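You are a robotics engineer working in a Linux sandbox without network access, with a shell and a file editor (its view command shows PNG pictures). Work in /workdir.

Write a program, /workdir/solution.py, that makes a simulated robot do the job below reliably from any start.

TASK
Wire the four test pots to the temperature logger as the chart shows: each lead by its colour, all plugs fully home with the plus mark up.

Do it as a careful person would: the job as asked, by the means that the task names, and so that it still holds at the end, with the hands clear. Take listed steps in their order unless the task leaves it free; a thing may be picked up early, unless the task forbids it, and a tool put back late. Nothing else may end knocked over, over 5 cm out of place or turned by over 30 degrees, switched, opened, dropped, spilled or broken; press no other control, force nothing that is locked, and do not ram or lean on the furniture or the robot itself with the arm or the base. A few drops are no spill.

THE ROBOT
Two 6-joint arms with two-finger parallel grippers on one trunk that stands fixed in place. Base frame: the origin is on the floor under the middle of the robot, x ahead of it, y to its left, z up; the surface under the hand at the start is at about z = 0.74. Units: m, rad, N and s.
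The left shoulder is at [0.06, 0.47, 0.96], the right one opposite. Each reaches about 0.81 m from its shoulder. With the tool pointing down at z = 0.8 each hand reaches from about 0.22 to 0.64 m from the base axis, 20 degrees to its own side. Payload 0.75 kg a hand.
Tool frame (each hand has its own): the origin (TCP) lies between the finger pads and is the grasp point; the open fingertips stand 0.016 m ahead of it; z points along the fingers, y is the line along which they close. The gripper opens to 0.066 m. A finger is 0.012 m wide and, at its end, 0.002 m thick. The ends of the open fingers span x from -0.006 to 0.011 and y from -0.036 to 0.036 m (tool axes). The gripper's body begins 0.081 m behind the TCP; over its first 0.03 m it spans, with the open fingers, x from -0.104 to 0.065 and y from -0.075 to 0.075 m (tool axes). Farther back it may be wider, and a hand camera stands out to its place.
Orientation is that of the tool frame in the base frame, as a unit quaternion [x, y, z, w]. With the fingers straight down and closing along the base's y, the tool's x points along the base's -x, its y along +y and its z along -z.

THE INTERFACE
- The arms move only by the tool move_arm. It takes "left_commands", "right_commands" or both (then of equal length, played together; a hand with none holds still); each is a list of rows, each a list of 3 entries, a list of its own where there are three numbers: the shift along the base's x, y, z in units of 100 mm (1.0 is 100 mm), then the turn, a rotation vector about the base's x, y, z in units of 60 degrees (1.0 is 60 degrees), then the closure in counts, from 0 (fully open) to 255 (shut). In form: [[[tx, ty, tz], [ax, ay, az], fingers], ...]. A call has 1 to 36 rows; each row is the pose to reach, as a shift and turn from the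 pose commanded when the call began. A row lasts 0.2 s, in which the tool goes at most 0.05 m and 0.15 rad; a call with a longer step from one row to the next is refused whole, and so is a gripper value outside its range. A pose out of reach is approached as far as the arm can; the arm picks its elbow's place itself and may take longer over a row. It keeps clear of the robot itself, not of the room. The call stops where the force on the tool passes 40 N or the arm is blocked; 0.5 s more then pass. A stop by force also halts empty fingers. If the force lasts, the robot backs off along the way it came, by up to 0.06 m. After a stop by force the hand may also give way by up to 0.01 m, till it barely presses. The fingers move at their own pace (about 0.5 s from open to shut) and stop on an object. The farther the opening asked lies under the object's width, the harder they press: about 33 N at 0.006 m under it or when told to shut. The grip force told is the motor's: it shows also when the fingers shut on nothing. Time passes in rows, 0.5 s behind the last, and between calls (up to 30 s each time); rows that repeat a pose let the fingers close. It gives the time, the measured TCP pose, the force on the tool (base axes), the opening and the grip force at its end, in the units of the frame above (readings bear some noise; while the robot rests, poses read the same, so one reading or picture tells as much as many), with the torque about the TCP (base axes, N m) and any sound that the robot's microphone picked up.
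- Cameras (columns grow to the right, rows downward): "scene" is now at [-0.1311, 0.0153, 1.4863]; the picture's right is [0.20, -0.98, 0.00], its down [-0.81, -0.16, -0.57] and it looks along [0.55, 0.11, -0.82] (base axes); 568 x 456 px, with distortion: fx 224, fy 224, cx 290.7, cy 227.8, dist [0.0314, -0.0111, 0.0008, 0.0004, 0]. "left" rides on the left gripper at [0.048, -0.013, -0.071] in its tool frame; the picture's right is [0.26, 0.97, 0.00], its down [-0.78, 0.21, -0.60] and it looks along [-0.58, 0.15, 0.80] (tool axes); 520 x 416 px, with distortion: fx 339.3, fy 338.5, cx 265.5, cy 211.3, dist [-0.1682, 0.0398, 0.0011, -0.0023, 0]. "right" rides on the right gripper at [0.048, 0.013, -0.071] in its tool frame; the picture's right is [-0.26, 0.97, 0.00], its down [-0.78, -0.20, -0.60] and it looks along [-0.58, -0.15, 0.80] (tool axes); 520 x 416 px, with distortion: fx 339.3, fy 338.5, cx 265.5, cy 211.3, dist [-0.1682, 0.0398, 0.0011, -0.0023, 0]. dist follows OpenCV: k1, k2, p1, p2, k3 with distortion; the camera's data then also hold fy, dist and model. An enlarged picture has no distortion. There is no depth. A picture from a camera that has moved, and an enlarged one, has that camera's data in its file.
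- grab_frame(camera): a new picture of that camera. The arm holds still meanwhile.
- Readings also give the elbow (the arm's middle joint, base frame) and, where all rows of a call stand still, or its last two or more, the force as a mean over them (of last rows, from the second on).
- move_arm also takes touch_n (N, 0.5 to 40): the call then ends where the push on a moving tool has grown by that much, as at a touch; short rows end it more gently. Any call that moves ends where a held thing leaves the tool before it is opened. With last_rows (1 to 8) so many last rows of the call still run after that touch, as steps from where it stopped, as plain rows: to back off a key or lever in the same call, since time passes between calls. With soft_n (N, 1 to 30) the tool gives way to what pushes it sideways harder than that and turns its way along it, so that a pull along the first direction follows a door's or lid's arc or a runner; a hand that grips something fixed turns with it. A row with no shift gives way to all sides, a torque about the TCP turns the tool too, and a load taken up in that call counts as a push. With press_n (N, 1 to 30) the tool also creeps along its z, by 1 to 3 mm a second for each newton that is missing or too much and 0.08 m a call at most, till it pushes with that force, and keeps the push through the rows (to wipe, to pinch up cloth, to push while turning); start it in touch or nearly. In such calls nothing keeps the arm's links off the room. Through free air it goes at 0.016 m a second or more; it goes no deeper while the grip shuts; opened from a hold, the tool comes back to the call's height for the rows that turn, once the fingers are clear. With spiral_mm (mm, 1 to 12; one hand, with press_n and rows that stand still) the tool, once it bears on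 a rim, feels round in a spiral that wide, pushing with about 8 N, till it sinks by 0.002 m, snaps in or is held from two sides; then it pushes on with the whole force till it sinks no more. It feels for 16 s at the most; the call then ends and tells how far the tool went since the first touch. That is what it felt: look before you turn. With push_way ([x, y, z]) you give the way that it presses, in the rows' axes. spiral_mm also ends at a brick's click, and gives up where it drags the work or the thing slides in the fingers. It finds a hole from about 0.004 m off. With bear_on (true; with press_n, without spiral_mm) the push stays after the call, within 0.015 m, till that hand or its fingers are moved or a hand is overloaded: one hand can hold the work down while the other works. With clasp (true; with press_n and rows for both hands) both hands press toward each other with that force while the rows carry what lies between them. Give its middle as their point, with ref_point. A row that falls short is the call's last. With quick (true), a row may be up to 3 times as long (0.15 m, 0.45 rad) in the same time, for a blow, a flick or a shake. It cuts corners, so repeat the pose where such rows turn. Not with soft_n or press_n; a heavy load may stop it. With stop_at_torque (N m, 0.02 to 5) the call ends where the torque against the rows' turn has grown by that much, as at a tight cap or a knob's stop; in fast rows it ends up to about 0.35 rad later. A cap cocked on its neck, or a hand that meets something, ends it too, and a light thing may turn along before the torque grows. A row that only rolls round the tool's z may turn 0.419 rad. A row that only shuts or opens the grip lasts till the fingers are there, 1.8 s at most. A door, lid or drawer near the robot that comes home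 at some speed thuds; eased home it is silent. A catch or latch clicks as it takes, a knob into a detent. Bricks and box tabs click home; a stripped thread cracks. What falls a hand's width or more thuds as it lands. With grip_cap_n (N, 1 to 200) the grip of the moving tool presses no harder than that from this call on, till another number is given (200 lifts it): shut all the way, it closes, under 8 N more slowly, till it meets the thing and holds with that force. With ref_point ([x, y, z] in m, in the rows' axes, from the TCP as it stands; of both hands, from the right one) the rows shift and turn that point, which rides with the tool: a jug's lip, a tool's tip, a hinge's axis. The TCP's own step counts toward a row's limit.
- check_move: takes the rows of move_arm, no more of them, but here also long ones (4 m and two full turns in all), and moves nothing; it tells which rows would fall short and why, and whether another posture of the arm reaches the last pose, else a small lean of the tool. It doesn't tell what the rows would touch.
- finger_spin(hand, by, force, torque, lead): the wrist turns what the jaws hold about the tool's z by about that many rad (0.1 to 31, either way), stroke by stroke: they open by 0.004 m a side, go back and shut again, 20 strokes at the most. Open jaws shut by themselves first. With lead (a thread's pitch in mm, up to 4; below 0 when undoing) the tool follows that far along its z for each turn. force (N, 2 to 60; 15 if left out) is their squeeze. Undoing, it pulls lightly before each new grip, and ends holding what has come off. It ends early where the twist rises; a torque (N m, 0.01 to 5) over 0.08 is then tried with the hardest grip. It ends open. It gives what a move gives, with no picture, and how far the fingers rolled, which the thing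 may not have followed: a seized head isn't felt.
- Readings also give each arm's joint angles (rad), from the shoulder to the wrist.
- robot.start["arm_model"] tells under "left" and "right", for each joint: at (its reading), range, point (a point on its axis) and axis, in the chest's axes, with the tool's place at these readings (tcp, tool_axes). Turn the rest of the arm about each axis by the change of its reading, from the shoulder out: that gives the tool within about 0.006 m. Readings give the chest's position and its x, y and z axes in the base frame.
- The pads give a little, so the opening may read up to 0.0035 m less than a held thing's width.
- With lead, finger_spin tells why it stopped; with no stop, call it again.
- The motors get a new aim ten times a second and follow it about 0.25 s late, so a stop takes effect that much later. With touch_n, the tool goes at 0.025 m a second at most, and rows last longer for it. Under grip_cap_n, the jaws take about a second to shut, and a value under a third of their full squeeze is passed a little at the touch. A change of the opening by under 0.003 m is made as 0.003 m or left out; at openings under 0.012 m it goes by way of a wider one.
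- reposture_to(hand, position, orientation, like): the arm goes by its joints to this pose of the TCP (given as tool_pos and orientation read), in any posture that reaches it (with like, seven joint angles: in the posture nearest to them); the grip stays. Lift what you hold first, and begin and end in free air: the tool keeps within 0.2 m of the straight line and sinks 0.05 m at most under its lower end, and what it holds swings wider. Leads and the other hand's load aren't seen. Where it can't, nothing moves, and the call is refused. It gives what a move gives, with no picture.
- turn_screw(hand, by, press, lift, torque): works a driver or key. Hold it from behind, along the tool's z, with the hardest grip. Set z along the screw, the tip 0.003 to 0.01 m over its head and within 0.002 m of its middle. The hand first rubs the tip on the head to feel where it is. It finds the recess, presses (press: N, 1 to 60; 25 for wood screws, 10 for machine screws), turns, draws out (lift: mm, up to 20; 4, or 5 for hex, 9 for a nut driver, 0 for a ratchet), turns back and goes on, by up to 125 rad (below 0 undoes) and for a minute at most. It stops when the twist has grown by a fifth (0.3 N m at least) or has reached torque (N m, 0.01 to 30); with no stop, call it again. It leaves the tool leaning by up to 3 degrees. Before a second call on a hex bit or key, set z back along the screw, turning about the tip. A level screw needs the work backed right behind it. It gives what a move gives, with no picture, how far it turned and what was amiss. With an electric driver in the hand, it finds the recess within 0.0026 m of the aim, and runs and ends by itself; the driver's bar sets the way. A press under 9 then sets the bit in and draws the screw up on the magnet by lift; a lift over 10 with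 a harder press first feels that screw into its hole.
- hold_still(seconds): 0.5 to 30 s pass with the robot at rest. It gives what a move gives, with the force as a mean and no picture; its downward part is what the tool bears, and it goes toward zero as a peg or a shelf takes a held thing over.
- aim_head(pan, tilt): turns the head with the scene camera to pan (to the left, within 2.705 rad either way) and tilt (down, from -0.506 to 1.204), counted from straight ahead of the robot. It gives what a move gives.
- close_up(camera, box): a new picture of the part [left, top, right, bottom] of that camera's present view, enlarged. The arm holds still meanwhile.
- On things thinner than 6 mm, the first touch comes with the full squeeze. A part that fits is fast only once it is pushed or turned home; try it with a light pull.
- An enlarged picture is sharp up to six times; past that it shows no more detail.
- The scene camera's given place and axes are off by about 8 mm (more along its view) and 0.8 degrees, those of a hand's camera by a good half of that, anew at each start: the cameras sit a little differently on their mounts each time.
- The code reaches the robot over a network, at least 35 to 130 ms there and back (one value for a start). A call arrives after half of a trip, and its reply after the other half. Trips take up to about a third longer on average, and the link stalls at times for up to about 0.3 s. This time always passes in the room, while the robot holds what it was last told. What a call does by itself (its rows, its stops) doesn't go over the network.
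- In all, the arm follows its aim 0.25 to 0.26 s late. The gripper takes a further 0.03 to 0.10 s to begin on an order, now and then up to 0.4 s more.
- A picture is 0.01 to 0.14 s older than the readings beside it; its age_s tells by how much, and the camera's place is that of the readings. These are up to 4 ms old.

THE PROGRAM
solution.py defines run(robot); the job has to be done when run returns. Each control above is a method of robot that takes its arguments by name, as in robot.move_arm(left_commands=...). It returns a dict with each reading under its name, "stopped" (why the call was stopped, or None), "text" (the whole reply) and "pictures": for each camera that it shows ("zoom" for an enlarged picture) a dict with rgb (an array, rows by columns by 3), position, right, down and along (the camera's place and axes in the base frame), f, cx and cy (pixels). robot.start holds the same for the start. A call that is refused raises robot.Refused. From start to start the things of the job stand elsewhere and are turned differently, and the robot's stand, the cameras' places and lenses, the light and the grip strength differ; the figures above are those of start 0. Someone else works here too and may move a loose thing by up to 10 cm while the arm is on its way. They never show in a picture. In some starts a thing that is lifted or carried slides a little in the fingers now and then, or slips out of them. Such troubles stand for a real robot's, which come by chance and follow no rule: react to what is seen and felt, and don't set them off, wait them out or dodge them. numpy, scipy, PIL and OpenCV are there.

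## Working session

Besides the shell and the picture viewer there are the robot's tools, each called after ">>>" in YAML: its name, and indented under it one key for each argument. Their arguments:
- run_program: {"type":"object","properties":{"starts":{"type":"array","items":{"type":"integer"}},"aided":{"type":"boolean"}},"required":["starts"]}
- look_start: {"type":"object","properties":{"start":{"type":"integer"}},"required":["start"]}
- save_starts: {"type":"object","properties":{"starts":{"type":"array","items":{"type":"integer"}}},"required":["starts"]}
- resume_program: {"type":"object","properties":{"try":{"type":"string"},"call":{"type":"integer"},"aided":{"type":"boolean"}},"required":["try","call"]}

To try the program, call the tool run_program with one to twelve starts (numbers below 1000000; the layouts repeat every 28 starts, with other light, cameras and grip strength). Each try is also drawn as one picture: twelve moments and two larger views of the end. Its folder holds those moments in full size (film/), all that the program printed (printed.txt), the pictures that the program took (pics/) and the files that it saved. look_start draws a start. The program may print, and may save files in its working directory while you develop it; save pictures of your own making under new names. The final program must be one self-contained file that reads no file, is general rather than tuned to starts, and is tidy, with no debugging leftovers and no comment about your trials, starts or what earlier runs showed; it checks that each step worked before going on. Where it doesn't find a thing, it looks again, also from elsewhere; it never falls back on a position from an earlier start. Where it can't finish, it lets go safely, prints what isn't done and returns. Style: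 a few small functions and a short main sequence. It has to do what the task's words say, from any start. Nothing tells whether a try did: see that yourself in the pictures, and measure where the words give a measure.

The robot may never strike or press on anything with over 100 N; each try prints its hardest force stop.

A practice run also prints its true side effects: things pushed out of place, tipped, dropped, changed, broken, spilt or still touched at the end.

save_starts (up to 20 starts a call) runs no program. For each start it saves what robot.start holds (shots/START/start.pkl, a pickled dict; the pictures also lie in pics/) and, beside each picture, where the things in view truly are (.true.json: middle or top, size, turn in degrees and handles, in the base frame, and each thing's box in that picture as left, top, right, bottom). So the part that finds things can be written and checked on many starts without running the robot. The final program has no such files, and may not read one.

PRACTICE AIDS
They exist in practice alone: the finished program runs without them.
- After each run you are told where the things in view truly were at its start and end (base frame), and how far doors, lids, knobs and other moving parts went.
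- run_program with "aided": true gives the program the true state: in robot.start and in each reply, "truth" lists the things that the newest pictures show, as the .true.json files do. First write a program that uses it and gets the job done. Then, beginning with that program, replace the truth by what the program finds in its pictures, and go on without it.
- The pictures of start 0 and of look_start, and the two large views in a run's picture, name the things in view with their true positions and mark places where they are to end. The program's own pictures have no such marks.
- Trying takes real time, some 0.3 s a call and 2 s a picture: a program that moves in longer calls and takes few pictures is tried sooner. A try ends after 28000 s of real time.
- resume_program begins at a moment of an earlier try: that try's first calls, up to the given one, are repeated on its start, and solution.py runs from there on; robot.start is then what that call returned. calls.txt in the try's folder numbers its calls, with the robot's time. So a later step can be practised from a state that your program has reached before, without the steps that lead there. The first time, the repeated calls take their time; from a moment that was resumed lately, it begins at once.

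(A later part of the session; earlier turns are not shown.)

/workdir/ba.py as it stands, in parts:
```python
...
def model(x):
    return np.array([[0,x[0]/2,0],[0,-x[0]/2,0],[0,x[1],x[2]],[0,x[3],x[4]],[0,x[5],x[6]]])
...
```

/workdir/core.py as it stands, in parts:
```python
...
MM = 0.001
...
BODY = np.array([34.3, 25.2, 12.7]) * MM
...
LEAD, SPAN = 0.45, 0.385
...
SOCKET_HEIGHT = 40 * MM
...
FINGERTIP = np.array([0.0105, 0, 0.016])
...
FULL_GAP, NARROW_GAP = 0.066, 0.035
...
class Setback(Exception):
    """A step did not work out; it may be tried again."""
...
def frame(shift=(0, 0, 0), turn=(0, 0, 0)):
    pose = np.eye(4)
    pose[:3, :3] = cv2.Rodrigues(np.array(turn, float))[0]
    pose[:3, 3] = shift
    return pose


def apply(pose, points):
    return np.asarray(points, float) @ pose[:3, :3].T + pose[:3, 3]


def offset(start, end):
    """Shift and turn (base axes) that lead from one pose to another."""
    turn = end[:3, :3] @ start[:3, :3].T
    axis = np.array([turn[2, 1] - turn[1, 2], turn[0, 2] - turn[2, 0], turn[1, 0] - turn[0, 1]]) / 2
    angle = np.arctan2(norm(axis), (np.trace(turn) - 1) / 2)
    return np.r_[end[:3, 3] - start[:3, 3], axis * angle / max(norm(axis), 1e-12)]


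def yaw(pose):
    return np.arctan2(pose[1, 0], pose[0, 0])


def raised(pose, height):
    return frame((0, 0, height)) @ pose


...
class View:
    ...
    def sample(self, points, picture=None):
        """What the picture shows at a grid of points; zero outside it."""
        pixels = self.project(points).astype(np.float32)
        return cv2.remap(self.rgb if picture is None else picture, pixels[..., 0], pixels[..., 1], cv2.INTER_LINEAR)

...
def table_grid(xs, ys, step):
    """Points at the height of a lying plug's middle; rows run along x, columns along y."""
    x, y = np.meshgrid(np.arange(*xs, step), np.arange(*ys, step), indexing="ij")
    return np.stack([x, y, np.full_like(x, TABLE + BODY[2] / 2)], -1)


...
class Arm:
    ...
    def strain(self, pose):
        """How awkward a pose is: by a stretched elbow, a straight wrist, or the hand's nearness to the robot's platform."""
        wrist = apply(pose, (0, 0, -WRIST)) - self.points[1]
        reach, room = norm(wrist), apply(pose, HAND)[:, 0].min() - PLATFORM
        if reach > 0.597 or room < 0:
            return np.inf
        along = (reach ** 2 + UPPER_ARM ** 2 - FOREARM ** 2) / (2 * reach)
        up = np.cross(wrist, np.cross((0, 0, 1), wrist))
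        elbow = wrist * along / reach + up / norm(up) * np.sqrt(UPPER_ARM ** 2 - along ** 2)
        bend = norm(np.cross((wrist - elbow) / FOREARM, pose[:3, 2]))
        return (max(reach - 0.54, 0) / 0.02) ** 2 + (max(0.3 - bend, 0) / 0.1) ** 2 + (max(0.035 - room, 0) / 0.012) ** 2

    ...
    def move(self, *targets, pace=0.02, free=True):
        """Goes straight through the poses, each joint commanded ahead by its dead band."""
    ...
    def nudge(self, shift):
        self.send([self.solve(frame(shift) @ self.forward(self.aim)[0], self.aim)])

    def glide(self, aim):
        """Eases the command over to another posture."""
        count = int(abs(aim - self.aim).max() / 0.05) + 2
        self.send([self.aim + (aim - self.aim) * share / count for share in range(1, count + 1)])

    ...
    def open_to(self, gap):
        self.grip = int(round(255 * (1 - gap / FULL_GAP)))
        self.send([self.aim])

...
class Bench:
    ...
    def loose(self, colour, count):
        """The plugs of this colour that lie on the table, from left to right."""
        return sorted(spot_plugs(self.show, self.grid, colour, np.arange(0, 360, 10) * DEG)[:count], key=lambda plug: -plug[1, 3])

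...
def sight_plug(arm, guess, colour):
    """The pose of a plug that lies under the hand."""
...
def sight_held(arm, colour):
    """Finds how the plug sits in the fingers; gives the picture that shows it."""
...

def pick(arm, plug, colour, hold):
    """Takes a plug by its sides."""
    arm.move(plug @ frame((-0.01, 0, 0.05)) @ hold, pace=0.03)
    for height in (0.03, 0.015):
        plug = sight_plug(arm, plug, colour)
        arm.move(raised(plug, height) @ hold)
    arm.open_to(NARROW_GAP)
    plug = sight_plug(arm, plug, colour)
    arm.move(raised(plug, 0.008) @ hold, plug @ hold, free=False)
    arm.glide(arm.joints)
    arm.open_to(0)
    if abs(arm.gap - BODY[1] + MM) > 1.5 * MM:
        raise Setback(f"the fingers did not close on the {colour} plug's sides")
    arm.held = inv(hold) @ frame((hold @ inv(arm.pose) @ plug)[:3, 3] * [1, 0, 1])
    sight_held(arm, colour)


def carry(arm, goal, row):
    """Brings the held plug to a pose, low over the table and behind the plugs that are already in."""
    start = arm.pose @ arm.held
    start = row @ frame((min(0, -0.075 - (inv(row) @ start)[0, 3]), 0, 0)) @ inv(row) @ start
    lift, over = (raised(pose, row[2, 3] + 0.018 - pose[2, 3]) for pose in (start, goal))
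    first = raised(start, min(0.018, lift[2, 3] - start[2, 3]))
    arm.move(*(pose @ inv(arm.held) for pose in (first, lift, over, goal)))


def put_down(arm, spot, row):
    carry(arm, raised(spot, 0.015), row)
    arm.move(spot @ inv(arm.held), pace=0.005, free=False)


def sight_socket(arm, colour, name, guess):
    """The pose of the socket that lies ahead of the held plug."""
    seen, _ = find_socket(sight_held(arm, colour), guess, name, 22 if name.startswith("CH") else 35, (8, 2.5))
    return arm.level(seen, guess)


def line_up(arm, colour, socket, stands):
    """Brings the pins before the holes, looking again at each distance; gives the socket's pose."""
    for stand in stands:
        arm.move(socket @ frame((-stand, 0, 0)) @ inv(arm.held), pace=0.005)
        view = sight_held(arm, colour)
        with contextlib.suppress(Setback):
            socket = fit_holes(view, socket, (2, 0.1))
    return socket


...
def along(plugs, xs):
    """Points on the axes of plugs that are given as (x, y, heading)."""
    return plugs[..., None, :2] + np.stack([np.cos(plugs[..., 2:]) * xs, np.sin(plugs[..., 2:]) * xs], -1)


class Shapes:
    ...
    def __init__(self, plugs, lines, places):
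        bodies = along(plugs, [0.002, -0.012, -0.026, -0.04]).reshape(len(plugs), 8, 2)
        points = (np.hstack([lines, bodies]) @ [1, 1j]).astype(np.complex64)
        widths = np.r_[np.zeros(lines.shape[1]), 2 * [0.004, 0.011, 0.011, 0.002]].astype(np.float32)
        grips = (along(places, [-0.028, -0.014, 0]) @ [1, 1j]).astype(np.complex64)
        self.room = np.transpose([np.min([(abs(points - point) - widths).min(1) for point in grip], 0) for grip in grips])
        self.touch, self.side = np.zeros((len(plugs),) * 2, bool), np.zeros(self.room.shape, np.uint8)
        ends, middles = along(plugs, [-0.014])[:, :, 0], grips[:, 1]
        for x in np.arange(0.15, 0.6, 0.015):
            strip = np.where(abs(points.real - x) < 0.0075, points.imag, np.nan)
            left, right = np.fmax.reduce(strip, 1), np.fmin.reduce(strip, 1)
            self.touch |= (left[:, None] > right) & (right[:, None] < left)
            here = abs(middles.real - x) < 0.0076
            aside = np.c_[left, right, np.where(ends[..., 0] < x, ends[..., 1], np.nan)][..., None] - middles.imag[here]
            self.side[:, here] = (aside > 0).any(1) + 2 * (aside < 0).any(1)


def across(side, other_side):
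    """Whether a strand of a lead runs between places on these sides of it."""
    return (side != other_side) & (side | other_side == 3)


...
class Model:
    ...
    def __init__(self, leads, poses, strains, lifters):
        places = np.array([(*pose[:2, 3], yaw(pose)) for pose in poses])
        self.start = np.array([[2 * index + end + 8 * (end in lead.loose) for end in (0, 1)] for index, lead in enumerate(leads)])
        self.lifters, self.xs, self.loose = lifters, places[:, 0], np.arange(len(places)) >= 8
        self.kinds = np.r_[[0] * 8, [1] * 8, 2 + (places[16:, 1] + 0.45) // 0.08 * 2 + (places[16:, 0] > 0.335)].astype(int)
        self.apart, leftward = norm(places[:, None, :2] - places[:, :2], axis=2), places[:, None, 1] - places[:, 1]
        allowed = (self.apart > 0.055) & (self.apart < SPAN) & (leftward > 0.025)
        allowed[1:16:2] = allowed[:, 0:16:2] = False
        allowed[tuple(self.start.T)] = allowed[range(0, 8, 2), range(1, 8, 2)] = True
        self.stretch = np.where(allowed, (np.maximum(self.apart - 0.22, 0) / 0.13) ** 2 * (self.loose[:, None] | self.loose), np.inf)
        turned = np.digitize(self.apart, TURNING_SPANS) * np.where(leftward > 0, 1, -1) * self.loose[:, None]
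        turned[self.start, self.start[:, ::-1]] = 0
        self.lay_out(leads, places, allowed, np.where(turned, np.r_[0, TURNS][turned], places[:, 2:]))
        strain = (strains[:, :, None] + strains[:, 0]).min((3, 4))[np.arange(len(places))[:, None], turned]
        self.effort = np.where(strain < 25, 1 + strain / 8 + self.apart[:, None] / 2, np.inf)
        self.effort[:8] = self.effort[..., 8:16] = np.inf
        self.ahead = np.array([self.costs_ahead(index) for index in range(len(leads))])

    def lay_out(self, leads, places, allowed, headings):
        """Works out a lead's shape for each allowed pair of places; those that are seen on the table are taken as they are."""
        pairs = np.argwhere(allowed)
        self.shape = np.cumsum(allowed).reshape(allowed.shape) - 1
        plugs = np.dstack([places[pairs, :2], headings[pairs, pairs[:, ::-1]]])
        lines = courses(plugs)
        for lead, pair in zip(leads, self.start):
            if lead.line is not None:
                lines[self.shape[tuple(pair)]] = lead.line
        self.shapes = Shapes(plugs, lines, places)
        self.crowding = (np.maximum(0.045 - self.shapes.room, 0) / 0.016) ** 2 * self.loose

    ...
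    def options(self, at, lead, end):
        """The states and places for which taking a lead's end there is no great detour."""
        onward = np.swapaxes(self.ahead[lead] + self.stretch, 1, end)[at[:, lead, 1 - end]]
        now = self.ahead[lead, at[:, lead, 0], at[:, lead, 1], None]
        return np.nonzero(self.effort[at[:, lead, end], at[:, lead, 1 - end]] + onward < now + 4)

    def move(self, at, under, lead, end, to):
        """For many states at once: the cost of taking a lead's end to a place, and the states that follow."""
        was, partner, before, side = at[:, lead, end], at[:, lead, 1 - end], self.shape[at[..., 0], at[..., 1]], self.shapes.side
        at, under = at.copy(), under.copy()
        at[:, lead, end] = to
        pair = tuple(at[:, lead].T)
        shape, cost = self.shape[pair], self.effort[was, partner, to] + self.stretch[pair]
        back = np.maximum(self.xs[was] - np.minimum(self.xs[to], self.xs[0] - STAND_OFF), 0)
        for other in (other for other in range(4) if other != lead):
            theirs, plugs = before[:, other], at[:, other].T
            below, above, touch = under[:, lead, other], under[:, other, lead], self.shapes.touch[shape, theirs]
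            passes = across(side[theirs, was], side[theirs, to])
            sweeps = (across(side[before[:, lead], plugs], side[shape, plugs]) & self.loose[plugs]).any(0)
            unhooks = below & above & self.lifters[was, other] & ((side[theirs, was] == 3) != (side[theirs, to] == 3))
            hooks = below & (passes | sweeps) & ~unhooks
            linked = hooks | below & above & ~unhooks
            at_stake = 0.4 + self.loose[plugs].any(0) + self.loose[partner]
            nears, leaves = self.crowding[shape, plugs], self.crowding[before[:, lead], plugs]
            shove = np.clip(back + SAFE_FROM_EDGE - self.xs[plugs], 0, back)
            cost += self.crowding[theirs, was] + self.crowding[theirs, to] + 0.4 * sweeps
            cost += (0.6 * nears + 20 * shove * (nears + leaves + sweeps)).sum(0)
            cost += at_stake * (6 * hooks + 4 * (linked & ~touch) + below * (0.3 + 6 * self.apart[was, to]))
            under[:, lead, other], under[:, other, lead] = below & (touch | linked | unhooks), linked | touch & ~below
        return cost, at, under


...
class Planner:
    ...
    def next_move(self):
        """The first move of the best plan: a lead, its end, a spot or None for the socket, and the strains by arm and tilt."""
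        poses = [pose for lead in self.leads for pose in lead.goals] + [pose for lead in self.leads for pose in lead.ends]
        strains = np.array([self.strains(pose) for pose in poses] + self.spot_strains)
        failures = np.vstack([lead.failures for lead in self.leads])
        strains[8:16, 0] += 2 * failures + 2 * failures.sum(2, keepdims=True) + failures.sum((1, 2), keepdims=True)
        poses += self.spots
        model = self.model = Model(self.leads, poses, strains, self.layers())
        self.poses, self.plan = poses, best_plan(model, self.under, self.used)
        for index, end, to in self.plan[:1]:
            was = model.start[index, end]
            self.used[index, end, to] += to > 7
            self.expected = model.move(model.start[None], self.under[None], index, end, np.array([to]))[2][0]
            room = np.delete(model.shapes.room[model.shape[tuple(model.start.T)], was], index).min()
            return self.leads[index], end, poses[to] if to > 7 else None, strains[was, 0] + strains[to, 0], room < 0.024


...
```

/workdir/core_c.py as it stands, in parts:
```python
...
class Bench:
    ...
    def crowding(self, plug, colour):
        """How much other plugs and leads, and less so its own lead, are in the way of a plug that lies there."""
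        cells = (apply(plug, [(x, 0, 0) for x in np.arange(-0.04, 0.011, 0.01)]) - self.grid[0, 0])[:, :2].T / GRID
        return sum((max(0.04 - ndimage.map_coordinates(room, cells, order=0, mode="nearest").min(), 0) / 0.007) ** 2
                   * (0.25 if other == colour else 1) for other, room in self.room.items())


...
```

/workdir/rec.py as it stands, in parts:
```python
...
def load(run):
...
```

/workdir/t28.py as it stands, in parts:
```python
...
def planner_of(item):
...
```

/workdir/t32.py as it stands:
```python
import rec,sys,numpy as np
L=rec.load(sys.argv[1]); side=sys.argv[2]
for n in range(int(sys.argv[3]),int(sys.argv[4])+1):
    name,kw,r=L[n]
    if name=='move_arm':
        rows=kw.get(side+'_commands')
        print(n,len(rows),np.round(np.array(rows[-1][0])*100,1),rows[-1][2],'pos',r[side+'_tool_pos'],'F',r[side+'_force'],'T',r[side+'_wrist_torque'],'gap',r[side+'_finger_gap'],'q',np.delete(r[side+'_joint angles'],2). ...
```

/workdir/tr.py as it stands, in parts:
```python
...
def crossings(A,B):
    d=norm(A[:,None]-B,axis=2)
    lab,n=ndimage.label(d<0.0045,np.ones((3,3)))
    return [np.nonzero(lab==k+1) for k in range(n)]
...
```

```bash
cd /workdir; awk -F'[# ]' '$2>=385 && $2<=415' runs/029_start297/log.txt | cut -c1-150;  python3 t32.py 029_start297 left 386 395 | sed -E 's/F \[.*gap//' | cut -c1-170; awk -F'[# ]' '$2>=266 && $2<=400' runs/029_start304/log.txt | cut -c1-130; python3 - <<'E'
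import cv2,numpy as np,glob
f=[x for x in sorted(glob.glob('/workdir/runs/029_start304/ov/*plug*.jpg')) if 286<=int(x.split('/')[-1][:3])<=365]
ims=[]
for x in f:
    im=cv2.resize(cv2.imread(x),(312,250),interpolation=cv2.INTER_AREA); cv2.putText(im,x.split('/')[-1][:3],(3,14),0,0.5,(0,0,255),1); ims.append(im)
ims+=[0*ims[0]]*(-len(ims)%5)
cv2.imwrite('/workdir/v/a.png',np.vstack([np.hstack(ims[k:k+5]) for k in range(0,len(ims),5)]))
E
```

```text
#385 PLAN [y<g,y<p] n5 c7.9 oR>32,22 oL>32,30 oR>37,-4 oL>* oR>*
#385 MOVE orange pot 3 from [327. 337.] -10 to [323. 220.]
#385  pick left orange 22 tip 1.0
#387    plug [ 3.3  0.4 -2.8] -5 q [2.69, -0.91, 0.22]
#389    plug [-0.9 -0.8  0.4] 0 q [2.68, -1.62, 0.11]
#392    plug [-0.4 -0.1 -0. ] 0 q [2.67, -2.17, 0.13]
#396 pick FAILED the fingers did not close on the orange plug's sides
#403 PLAN [y<g,y<p] n5 c8.5 oR>32,18 oL>32,30 oR>37,-4 oL>* oR>*
#403 MOVE orange pot 3 from [334. 326.] -20 to [323. 180.]
#403  pick left orange 8 tip 1.0
#405    plug [ 1.7  5.3 -3. ] -2 q [2.5, -0.08, 0.45]
#407    plug [-1.  -0.7  0.8] 0 q [2.46, -0.03, 0.37]
#410    plug [-0.1 -0.2  0.1] 0 q [2.46, -0.03, 0.32]
#414   held [-2.8  0.7 -1.2] [0.3 1.5 2.2] gap 0.0241
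386 13 [ -18.1 -194.5 -205.7] 0 pos [0.2824, 0.3475, 0.8076]  0.0658 q [0.634, -0.028, 2.702, -0.911, 0.211, 1.34] None 
388 7 [ 13.4  -2.1 -21.7] 0 pos [0.2945, 0.3442, 0.7868]  0.0658 q [0.571, 0.098, 2.684, -1.62, 0.103, 1.925] None 
390 6 [  0.1   1.2 -15.1] 0 pos [0.2943, 0.3441, 0.7719]  0.0658 q [0.567, 0.171, 2.679, -2.164, 0.12, 2.459] None 
391 1 [0. 0. 0.] 120 pos [0.2945, 0.3441, 0.7717]  0.035 q [0.567, 0.173, 2.679, -2.159, 0.12, 2.452] None 
393 26 [  2.7   0.6 -13.8] 120 pos [0.3011, 0.3438, 0.7589]  0.035 q [0.567, 0.25, 2.67, -2.508, 0.195, 2.815] None 
394 36 [-35.6  -1.3  -8.3] 120 pos [0.2898, 0.3305, 0.7584]  0.0361 q [0.581, 0.241, 2.663, -2.728, 0.122, 3.047] None 
395 29 [39.3 -0.5 12.8] 120 pos [0.323, 0.3279, 0.7707]  0.035 q [0.59, 0.253, 2.658, -2.656, 0.311, 2.985] None 
#266 PLAN [p<y] n8 c14.8 oL>31,28 oR>31,4 oL>31,12 gL>31,24(3.2) gR>* oR>* gL>* oL>*
#266 MOVE orange CH 4 from [411. 527.] 50 to [311. 280.]
#266  pick left orange 22 tip 1.0
#268    plug [-0.6 -0.1  2.3] 7 q [2.34, -0.74, 0.5]
#270    plug [-0.9 -0.6 -0.1] 0 q [2.3, -0.77, 0.49]
#273    plug [-1.  -0.5  0.2] 0 q [2.29, -0.81, 0.44]
#277   held [-0.5  0.8 -0.3] [-1.1 -1.3  1.1] gap 0.024
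#279   put [ 2.9 -1.6  2.7] [-0.1 -0.3 -0. ] [-5.4  5.5 12.6]
#286 PLAN [p<y] n7 c13.1 oR>31,4 oL>31,12 gL>31,24(3.2) gR>* oR>* gL>* oL>*
#286 MOVE orange pot 3 from [315. 233.] -10 to [311.  40.]
#286  pick left orange 18 tip 1.0
#288    plug [ 1.5 -0.3  0.5] -3 q [2.39, -0.55, 0.44]
#290    plug [-2.7 -2.4  0.1] 0 q [2.38, -0.56, 0.34]
#293    plug [ 0.2 -0.5  0.9] 0 q [2.39, -0.68, 0.29]
#296 pick FAILED the fingers did not close on the orange plug's sides
#303 PLAN [p<y] n6 c13.9 oR>31,-0(3.4) oL>* gL>31,24(4.2) gR>* oR>* gL>*
#303 MOVE orange pot 3 from [311. 215.] -10 to [311.  -0.]
#303  pick left orange 13 tip 1.0
#305    plug [-0.8  1.4  0.2] -1 q [2.3, -0.35, 0.52]
#307    plug [-1.8 -1.9  0.4] 0 q [2.28, -0.34, 0.44]
#310    plug [-0.7 -4.2  0.4] -2 q [2.29, -0.35, 0.39]
#313 pick FAILED the fingers did not close on the orange plug's sides
#320 PLAN [p<y] n6 c15.3 oR>31,-0(3.8) oL>*(3.1) gL>31,24(4.2) gR>* gL>* oR>*
#320 MOVE orange pot 3 from [302. 186.] -20 to [311.  -0.]
#320  pick left orange 8 tip 1.0
#322    plug [-3.9  3.9  0.1] 0 q [2.2, -0.16, 0.6]
#324    plug [-1.3 -2.4  0.3] 0 q [2.18, -0.15, 0.53]
#327    plug [-0.3 -1.5  0.3] -1 q [2.19, -0.15, 0.49]
#330 pick FAILED the fingers did not close on the orange plug's sides
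#337 PLAN [p<y] n8 c19.2 oR>40,8(4.7) oL>31,12 gL>31,24(3.1) gR>* oR>31,-4 gL>* oL>* oR>*
#337 MOVE orange pot 3 from [296. 178.] -20 to [401.  80.]
#337  pick left orange 8 tip 1.0
#339    plug [-2.8 -0.  -0.1] -6 q [2.18, -0.17, 0.61]
#341    plug [-1.9 -2.8  0.5] 0 q [2.18, -0.12, 0.53]
#344    plug [ 0.1 -0.9  0.2] 0 q [2.18, -0.13, 0.49]
#347 pick FAILED the fingers did not close on the orange plug's sides
#354 PLAN [p<y] n6 c17.4 oR>31,-0(5.3) oL>*(3.8) gL>31,24(4.2) gR>* oR>* gL>*
#354 MOVE orange pot 3 from [289. 163.] -30 to [311.  -0.]
#354  pick left orange 2 tip 1.0
#356    plug [-5.5  4.9  0.1] 0 q [2.09, -0.05, 0.73]
#358    plug [-0.9 -2.8  0.5] 0 q [2.08, -0.01, 0.67]
#361   no plus
#361 sight_plug FAILED the orange plug doesn't show its plus mark
#361 pick FAILED the orange plug doesn't show its plus mark
#368 PLAN [p<y] n9 c23.1 oL>31,44 oR>31,36(3.1) gL>31,24 gR>* oR>31,8(3.3) oL>31,20(3.6) oR>* oL>*(3.0) gL>*
#368 MOVE orange CH 4 from [311. 161.] -40 to [311. 440.]
#368  pick left orange 8 tip 1.0
#370    plug [-4.7 -0.6 -0.4] -2 q [2.13, -0.08, 0.6]
#372    plug [-0.3 -2.6  0.6] 0 q [2.11, -0.03, 0.54]
#375    plug [ 0.3 -0.3  0.3] 0 q [2.11, -0.04, 0.5]
#379   held [-1.4  0.6 -1.3] [1.  0.9 0.3] gap 0.024
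#381   put [ 0.6  1.4 -0.2] [ 0.4 -0.1 -0.5] [-3.9  0.8  4.7]
#388 PLAN [p<y] n11 c23.1 oL>31,48 oR>31,40 gL>31,24 gR>* gL>31,28 oR>31,12(3.1) oL>31,24(3.2) oR>31,-4 oL>* oR>* gL>*
#388 MOVE orange CH 4 from [313. 455.] 30 to [311. 480.]
#388  pick left orange 22 tip 1.0
#390    plug [ 3.  -1.2  0.2] -2 q [2.73, -0.9, 0.4]
#392    plug [-2.3 -2.7  0.2] 0 q [2.72, -1.24, 0.28]
#395    plug [-0.4 -2.   0.7] 0 q [2.72, -1.53, 0.26]
#399   held [ 0.9  0.6 -0.6] [ 0.1 -0.9  0.3] gap 0.0238
```

View /workdir/v/a.png

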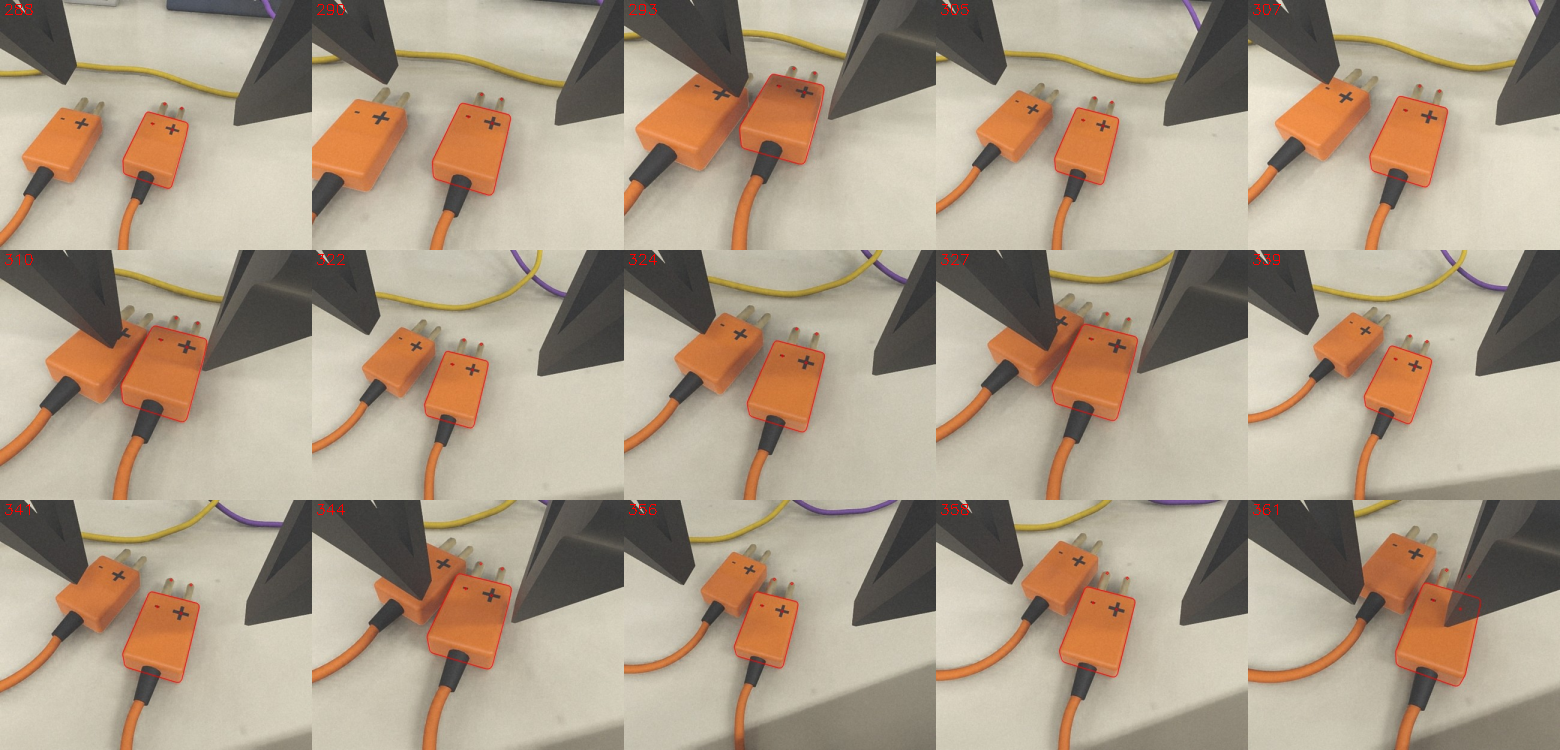

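```bash
cd /workdir; grep -B12 -A3 "push FAILED" runs/029_start280/log.txt | grep -v "send FAILED" | cut -c1-150; grep -h "STUCK" -A16 runs/026_start58/log.txt | cut -c1-120 | head -24; for s in 281 287 291; do grep -E "entered" runs/029_start$s/log.txt | awk '$3<-11.7 || $3=="[-" ' | head -0; done; python3 - <<'E'
import re,glob
n=0;bad=[]
for f in sorted(glob.glob('/workdir/runs/02[79]_*/log.txt')):
    t=open(f).read()
    for seg in t.split(' plug_in ')[1:]:
        seg=seg.split('PLAN')[0]; n+=1
        k=seg.count('entered')
        if k>1: bad.append((f[14:-8],seg[:5],k,re.findall(r'entered (\[.*?\])',seg)))
print(n,len(bad))
for b in bad: print(*b)
E
```

```text
#55    holes [ 1.3  1.  -0.5] at [-63.2  -0.2  -2.2] [ 0.   0.4 -0. ]
#57    holes [ 0.9  0.5 -0.4] at [-41.6  -0.3   0.1] [ 0.  -0.1 -0. ]
#59    holes [ 0.6  0.2 -0.2] at [-30.   -1.6   0.3] [-0.6 -0.7  0.3]
#61    holes [-0.1  0.2 -0.3] at [-22.4   0.2  -0.9] [ 0.3  0.3 -0.2]
#70   entered [-13.1  -0.2  -0.6] [ 0.6  0.9 -0. ] [-17.5  14.2   5.3] held [-2.   0.8 -0.5] [ 0.8 -0.1  1.6] q [1.35, -0.44, 0.74]
#71    push 3.5 [-13.   -0.4  -1.1] [0.2 0.8 0.6] [-7.1 -1.5  8. ] 
#72    push 7.0 [-12.9  -0.3  -1.3] [0.4 0.7 0.2] [-11.8  -0.2   5.6] 
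#73    push 10.5 [-9.5  0.8 -1.8] [-0.   0.2 -0.1] [-12.8   0.7  -1. ] 
#74    push 14.0 [-6.6  0.8 -1.7] [ 0.3  0.2 -0.3] [-23.6   7.3   0.3] 
#75    push 17.5 [-6.1  0.8 -1.8] [ 0.5  0.4 -0.2] [-33.6   8.7   3.3] 
#76    push 21.0 [-5.7  0.8 -1.4] [0.4 0.5 0. ] [-32.2   6.1   3.4] 
#77 push FAILED the left arm stopped in row 2 (left hand): the force on the tool passed its limit at 40 N (the readings are from after the stop); the 
#78    push 28.0 [-3.4  0.8 -1.2] [ 0.4  0.1 -0.1] [-31.7  -0.1   3.1] 
#79 push FAILED the left arm stopped in row 2 (left hand): the force on the tool passed its limit at 40 N (the readings are from after the stop); the 
#79  HOME
#86 PLAN [y<o] n14 c19.5 gL>31,-2 pR>* oL>36,52 gR>36,-8 yR>* yL>* gL>36,20 gR>* gL>* oR>31,22 oL>31,30 oR>36,-4 oL>* oR>*
#86 MOVE green pot 2 from [ 362. -178.] 20 to [314. -20.]
#249 MOVE purple CH 2 from [388.  -8.] 70 to [389. -20.] STUCK
#249  pick right purple 26 tip 1.0
#251    plug [-4.5  4.3 -1.7] -3 q [1.59, 0.31, 0.53]
#253    plug [ 0.2 -0.2  0.2] 0 q [1.58, 0.29, 0.46]
#256    plug [0.  0.  0.3] 0 q [1.58, 0.32, 0.43]
#259   held [-1.1 -0.2 -0.7] [-0.3  0.7  0.1] gap 0.0238
#261   put [ 1.1 -0.5  1.2] [-0.1 -0.1 -0.2] [1.1 6.9 8.6]
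#270 MISSING yellow
#270 MISSING purple
#275 MISSING yellow
#275 MISSING purple
#280 MISSING yellow
#280 PLAN [g<p] n11 c15.4 pL>39,-2 pR>* pL>* gL>34,-0 gR>30,-6 gL>* gR>* oR>30,-2 oL>34,4 oR>* oL>*
#280 MOVE purple CH 2 from [365.  -7.] 60 to [389. -20.] STUCK
#280  pick right purple 26 tip 1.0
#282    plug [-4.5  7.6 -1.4] 3 q [1.7, 0.1, 0.42]
#284    plug [-0.6  0.1  0.1] 0 q [1.66, 0.19, 0.4]
#287    plug [0.3 0.1 0.3] 0 q [1.66, 0.19, 0.37]
#290   held [-0.1 -0.3 -0.7] [ 0.1  0.5 -0.2] gap 0.0238
#292   put [ 1.3 -0.5  1.2] [ 0.1 -0.3 -0.3] [0.  2.2 7.2]
#301 MISSING yellow
#301 MISSING purple
#306 MISSING yellow
#306 MISSING purple
139 15
027_start87 pot 3 2 ['[-13.9   0.6  -0.8]', '[-11.1   0.3   0.3]']
027_start94 CH 4
 2 ['[-13.8   0.5  -0. ]', '[-10.9  -0.5  -0.6]']
029_start281 CH 4
 3 ['[-14.    0.5   0.1]', '[-13.6   0.1  -0.2]', '[-12.6   0.2   0.3]']
029_start287 CH 2
 2 ['[-13.6  -0.8   0.1]', '[-10.7  -1.1   0.3]']
029_start287 pot 1 2 ['[-14.5   0.1  -0.6]', '[-11.2  -0.6   0.4]']
029_start287 CH 4
 2 ['[-14.1   0.5  -0.2]', '[-10.9   0.2  -0.7]']
029_start291 pot 1 2 ['[-15.3  -1.   -0.5]', '[-9.6 -0.6  0. ]']
029_start291 CH 3
 2 ['[-14.   -0.7  -0.4]', '[-11.1  -1.   -0.3]']
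029_start291 pot 2 2 ['[-14.6  -0.4   0.1]', '[-11.4  -0.2   0.3]']
029_start291 CH 1
 2 ['[-15.2  -1.3  -1.9]', '[-9.7 -0.2  0.9]']
029_start301 CH 2
 2 ['[-12.5  -0.8  -0.4]', '[-10.6  -0.5  -0.7]']
029_start304 pot 3 2 ['[-13.6   0.4   0.1]', '[-11.6  -0.1  -0.1]']
029_start305 pot 2 2 ['[-13.9  -0.4   0.1]', '[-10.1  -0.5   0.1]']
029_start307 pot 1 2 ['[-13.5  -0.2  -0.3]', '[-11.1  -0.6   0.3]']
029_start307 pot 4 6 ['[-10.6   0.2   0. ]', '[-10.8   0.2  -0.7]', '[-13.8   0.5  -0.4]', '[-11.7  -0.6  -1.2]', '[-11.1   0.7   0.1]', '[-11.    0.2  -0.4]']
```

```bash
cd /workdir; cp core.py core_h.py; python3 - <<'E'
s=open('core.py').read()
def rep(a,b):
    global s
    assert s.count(a)==1,(s.count(a),a); s=s.replace(a,b)
# closed-loop descent
rep('''    def glide(self, aim):''','''    def creep(self, target):
        """Nudges the tool onto a pose against the joints' friction, but eases off what it comes to bear on."""
        for _ in range(4):
            miss = offset(self.pose, target)[:3]
            if self.force[2] < 12 and norm(miss) > 1.5 * MM:
                self.nudge(miss * min(1, 0.008 / norm(miss)))
        if self.force[2] > 12:
            self.nudge((0, 0, self.force[2] / 5 * MM))

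    def glide(self, aim):''')
old=s[s.index("def pick(arm"):s.index("def carry(")]
rep(old,'''def pick(arm, plug, colour, hold):
    """Takes a plug by its sides."""
    arm.move(plug @ frame((-0.01, 0, 0.05)) @ hold, pace=0.03)
    for height in (0.032, 0.02):
        plug = sight_plug(arm, plug, colour)
        arm.move(raised(plug, height) @ hold)
    arm.open_to(NARROW_GAP)
    plug = sight_plug(arm, plug, colour)
    arm.move(raised(plug, 0.014) @ hold)
    for height in (0.012, 0):
        arm.creep(raised(plug, height) @ hold)
    arm.open_to(0)
    if abs(arm.gap - BODY[1] + MM) > 1.5 * MM:
        raise Setback(f"the fingers did not close on the {colour} plug's sides")
    arm.held = inv(hold) @ frame((hold @ inv(arm.pose) @ plug)[:3, 3] * [1, 0, 1])
    sight_held(arm, colour)
    if apply(inv(arm.held), FINGERTIP)[2] > 0.5 * MM:
        raise Setback(f"the fingers hold the {colour} plug too high up")


''')
rep("(max(0.3 - bend, 0) / 0.1) ** 2","(max(0.36 - bend, 0) / 0.08) ** 2")
rep('''    carry(arm, raised(spot, 0.015), row)
    arm.move(spot @ inv(arm.held), pace=0.005, free=False)
''','''    carry(arm, raised(spot, 0.015), row)
    arm.creep(spot @ inv(arm.held))
''')
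rep('''            with contextlib.suppress(Setback):
                put_down(arm, arm.shift @ plug, arm.shift @ bench.row)
''','''            with contextlib.suppress(Setback):
                set_aside(arm, arm.shift @ bench.row)
''')
rep('''def sight_socket(''','''def set_aside(arm, row):
    """Lays the held plug on the table where it is, clear of the sockets."""
    plug = inv(row) @ arm.pose @ arm.held
    put_down(arm, row @ frame((min(plug[0, 3], -0.075), plug[1, 3], BODY[2] / 2 - SOCKET_HEIGHT), (0, 0, yaw(plug))), row)


def sight_socket(''')
# own plugs apart
rep("allowed = (self.apart > 0.055) & (self.apart < SPAN) & (leftward > 0.025)","allowed = (self.apart > 0.055) & (self.apart < SPAN) & (leftward > 0.025 + 0.03 * (self.loose[:, None] & self.loose))")
# crossings
rep('''        bodies = along(plugs, [0.002, -0.012, -0.026, -0.04]).reshape(len(plugs), 8, 2)
        points = (np.hstack([lines, bodies]) @ [1, 1j]).astype(np.complex64)
        widths = np.r_[np.zeros(lines.shape[1]), 2 * [0.004, 0.011, 0.011, 0.002]].astype(np.float32)
''','''        bodies, body = along(plugs, [0.002, -0.012, -0.026, -0.04]), [0.004, 0.011, 0.011, 0.002]
        self.points = points = (np.hstack([bodies[:, 0], lines, bodies[:, 1, ::-1]]) @ [1, 1j]).astype(np.complex64)
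        widths = np.r_[body, np.zeros(lines.shape[1]), body[::-1]].astype(np.float32)
''')
rep('''def across(side''','''    def crossings(self, shape):
        """How often each shape crosses this one."""
        def parted(one, other):
            leftward = (np.diff(one)[..., None].conj() * (other[..., None, :] - one[..., :-1, None])).imag > 0
            return np.diff(leftward)

        return (parted(self.points, self.points[shape]) & parted(self.points[shape], self.points).swapaxes(1, 2)).sum((1, 2))


def across(side''')
s=s.replace("(aside < 0).any(1)\n\n\n    def crossings","(aside < 0).any(1)\n\n    def crossings")
rep('''        self.crowding = (np''','''        self.now = self.shape[tuple(self.start.T)]
        self.crosses_once = [self.shapes.crossings(shape) == 1 for shape in self.now]
        self.crowding = (np''')
rep("unhooks = below & above & self.lifters[was, other] & ((side[theirs, was] == 3) != (side[theirs, to] == 3))",
    "unhooks = below & above & self.lifters[was, other] & (theirs == self.now[other]) & self.crosses_once[other][shape]")
rep("cost += self.crowding[theirs, was] + self.crowding[theirs, to] + 0.4 * sweeps","cost += self.crowding[theirs, was] + self.crowding[theirs, to] + 0.4 * sweeps + unhooks * self.doubt(shape, theirs, plugs, to)")
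s=s.replace("self.doubt(shape, theirs, plugs, to)","nears.sum(0)")
rep("model.shapes.room[model.shape[tuple(model.start.T)], was]","model.shapes.room[model.now, was]")
open('core.py','w').write(s)
E
(python3 t28.py 2 3 4 7 9 10 0 > o1.txt & python3 t28.py 12 13 17 18 25 26 24 >o2.txt; wait); cat o1.txt o2.txt
```

```text
L2 [g<p,p<g] gL n14 c30.3 gL>36,-12(5.2) yR>* yL>* pL>36,4 gL>31,-2(4.4) pL>* pR>* gR>36,-8 gL>* gR>* oR>31,2(3.3) oL>31,10 oR>* oL>* 3+11s
L3 [y<o,o<y] oR n15 c28.5 pL>* gL>31,-22 pR>* oR>40,26(4.8) yR>* oL>36,32 oR>31,2 yL>* oL>31,10 oR>* oL>* gL>31,2 gR>31,-6 gL>* gR>* 3+11s
L4 [y<p,p<y] yR n16 c28.5 yR>36,-4(4.3) pL>*(3.4) gL>31,-18 pR>* yR>* gL>31,-6 gR>36,-12 oR>31,22 yL>* gL>36,16 gR>* gL>* oR>31,2 oL>31,10 oR>* oL>* 3+13s
L7 [y<p,p<y] pL n15 c28.9 pL>36,-0(4.7) oR>31,22(3.2) oL>31,30 yL>* yR>* pL>* gL>31,-2 gR>45,-8 gL>* gR>* pR>* oR>31,2 oL>31,10 oR>* oL>* 4+14s
L9 [y<o,o<y] yL n22 c32.5 pL>* gL>31,-22 pR>* gR>36,-28 gL>31,-6 gR>36,-12 yL>36,36(4.5) oL>40,42 oR>36,28 oL>36,52 oR>36,44 yL>* yR>* oR>31,22 oL>36,32 gL>36,16 gR>* gL>* oR>31,2 oL>31,10 oR>* oL>* 3+17s
L10 [y<p,p<y] pL n16 c32.1 pL>36,8(6.2) oR>36,20 oL>31,26 yR>*(5.2) yL>* pL>* gL>31,-22 pR>* oR>31,-2 oL>36,4 oR>* oL>* gL>31,2 gR>31,-6 gL>* gR>* 3+14s
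L0 [y<o] n16 c20.4 pR>36,4 pL>* gL>31,-2 gR>36,-8 pR>* oR>31,42 yR>* yL>* gL>36,20 gR>* gL>* oR>31,22 oL>31,30 oR>36,-4 oL>* oR>* 4+11s
L12 [y<o,o<y] oR n15 c29.2 oR>31,14(5.9) yR>*(4.8) yL>* pL>* pR>45,-16 oL>31,22 gL>40,-2 gR>45,-8 gL>* gR>* pR>* oR>31,2 oL>31,10 oR>* oL>* 3+10s
L13 [y<o,g<p,o<y,p<g] gL oR n18 c32.8 gL>36,-12(4.6) pL>45,-0 pL>* pR>* gL>31,-6 gR>36,-12 oR>36,28(4.5) yR>* oR>31,26 yL>* oL>36,32 gL>36,16 gR>* gL>* oR>31,2 oL>31,10 oR>* oL>* 3+12s
L17 [y<p,p<y] yR n19 c54.7 oR>31,26(4.5) oL>31,34 oR>40,-2(5.4) oL>*(5.5) oR>* gL>31,-2 gR>45,-8 yL>*(3.8) yR>40,14(4.9) pL>* gL>45,24 gR>45,-4 gL>*(3.3) gR>45,24 pR>45,-4(6.9) pR>* yR>31,14(3.0) gR>* yR>* 3+26s
L18 [y<o,y<p,o<y] yL n18 c37.8 pR>45,-16 pL>* pR>* gL>31,-2 gR>36,-8 yL>31,26(5.1) yR>*(6.1) gL>40,14 gR>* oR>40,22 oL>40,38 oR>36,32(3.5) gL>* yL>* oR>31,2 oL>31,10 oR>* oL>* 4+16s
L25 [y<p,p<y] yR n15 c28.1 gL>31,-22 yR>40,-6(5.0) pR>* yR>36,4 pL>* yR>* oR>31,-6 oL>40,6 oR>* oL>* yL>* gL>31,-2 gR>31,-10 gL>* gR>* 3+12s
L26 [g<p,p<g] pR n17 c70.9 yR>* oR>45,24 oL>40,30 oR>31,2 oL>31,10 yL>* pL>40,-6 oR>*(4.0) pL>*(17.5) oL>* pR>31,-26(13.7) pR>*(9.7) gL>31,-6(6.5) gR>31,-14 gL>36,20 gR>* gL>* 3+22s
L24 [y<p] n16 c31.6 pL>* pR>38,-8 yR>* yL>* gL>34,6 gR>38,-0 gL>* gR>* pR>* oR>29,40 oL>34,46 oR>29,12(3.4) oL>38,24(3.7) oR>29,-0 oL>*(3.7) oR>* 3+8s
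```

```bash
cd /workdir; cat > t38.py <<'E'
# first moves of one end that unhook
import pickle,sys,t28,core,cv2
from core import *
S=pickle.load(open('set.pkl','rb'))
core.best_plan=lambda *a,**k: []
ims=[]
for arg in sys.argv[1:]:
    k,c,e=arg.split(','); p=t28.planner_of(S[int(k)]); p.next_move(); m=p.model
    l=[x.colour[0] for x in p.leads].index(c); e='LR'.index(e)
    to=np.flatnonzero(np.isfinite(m.effort[m.start[l,e],m.start[l,1-e]]+np.swapaxes(m.stretch,1,e)[m.start[l,1-e]]))
    st,opt=m.options(m.start[None],l,e)
    cost,at,u=m.move(m.start[None].repeat(len(to),0),p.under[None].repeat(len(to),0),l,e,to)
    free=(u&u.swapaxes(1,2)).sum((1,2))<(p.under&p.under.T).sum()
    print(arg,' '.join(f"{p.poses[t][0,3]*100:.0f},{p.poses[t][1,3]*100:.0f}:{cost[i]:.1f}{'' if t in opt else '-'}" for i,t in sorted(enumerate(to),key=lambda a:cost[a[0]]) if free[i])[:300])
    g=table_grid((0.17,0.56),(-0.45,0.55),1.3*MM); im=np.max([t.sample(g) for t in p.bench.tiles],0)[::-1,::-1,::-1].copy()
    def draw(s,col): q=m.shapes.points[s]; cv2.polylines(im,[np.c_[(0.55-q.imag)/1.3/MM,(0.56-q.real)/1.3/MM].astype(np.int32)],False,col,1,cv2.LINE_AA)
    for s in m.now: draw(s,(0,0,0))
    for i in sorted(np.flatnonzero(free),key=lambda i:cost[i])[:2]: draw(m.shape[tuple(at[i,l])],(0,0,255))
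    if 2*l+e in to: draw(m.shape[tuple(at[list(to).index(2*l+e),l])],(255,0,0))
    ims.append(im)
ims+=[0*ims[0]]*(len(ims)%2)
cv2.imwrite('v/a.png',np.vstack([np.hstack(ims[k:k+2]) for k in range(0,len(ims),2)]))
E
python3 t38.py 17,y,R 26,p,R 18,y,L 9,y,L 10,p,L 12,o,R
```

```text
17,y,R 40,14:5.8 36,12:5.9 36,16:7.6 40,10:8.5 40,18:8.8 36,20:10.5 36,8:10.6 31,14:10.8 31,10:11.4 31,6:12.7 45,12:17.1 45,8:22.0
26,p,R 31,-30:6.7 36,-32:6.8 31,-26:6.9 31,-34:8.0 31,-38:10.6 36,-28:11.3 40,-30:12.6 53,-28:13.0 45,-32:19.4 45,-28:22.7
18,y,L 31,30:7.1 31,26:7.3 31,34:10.4 31,22:11.3 36,28:11.4 36,32:12.2 40,30:13.0 53,22:15.2- 45,28:20.3
9,y,L 36,36:4.5 36,32:5.9 36,28:7.7 31,38:7.8 31,34:8.9 31,26:9.2 31,30:10.1 31,42:10.5 40,38:12.2 40,34:15.5 45,40:20.2
10,p,L 36,8:6.2 36,4:6.3 40,10:9.3 31,10:11.3 31,2:12.0 40,6:12.1 31,6:12.1 36,12:12.5 45,8:29.5
12,o,R 31,14:5.9 31,18:9.2 45,12:10.8 36,16:12.5 40,14:18.2 40,18:25.9 36,12:29.6
```

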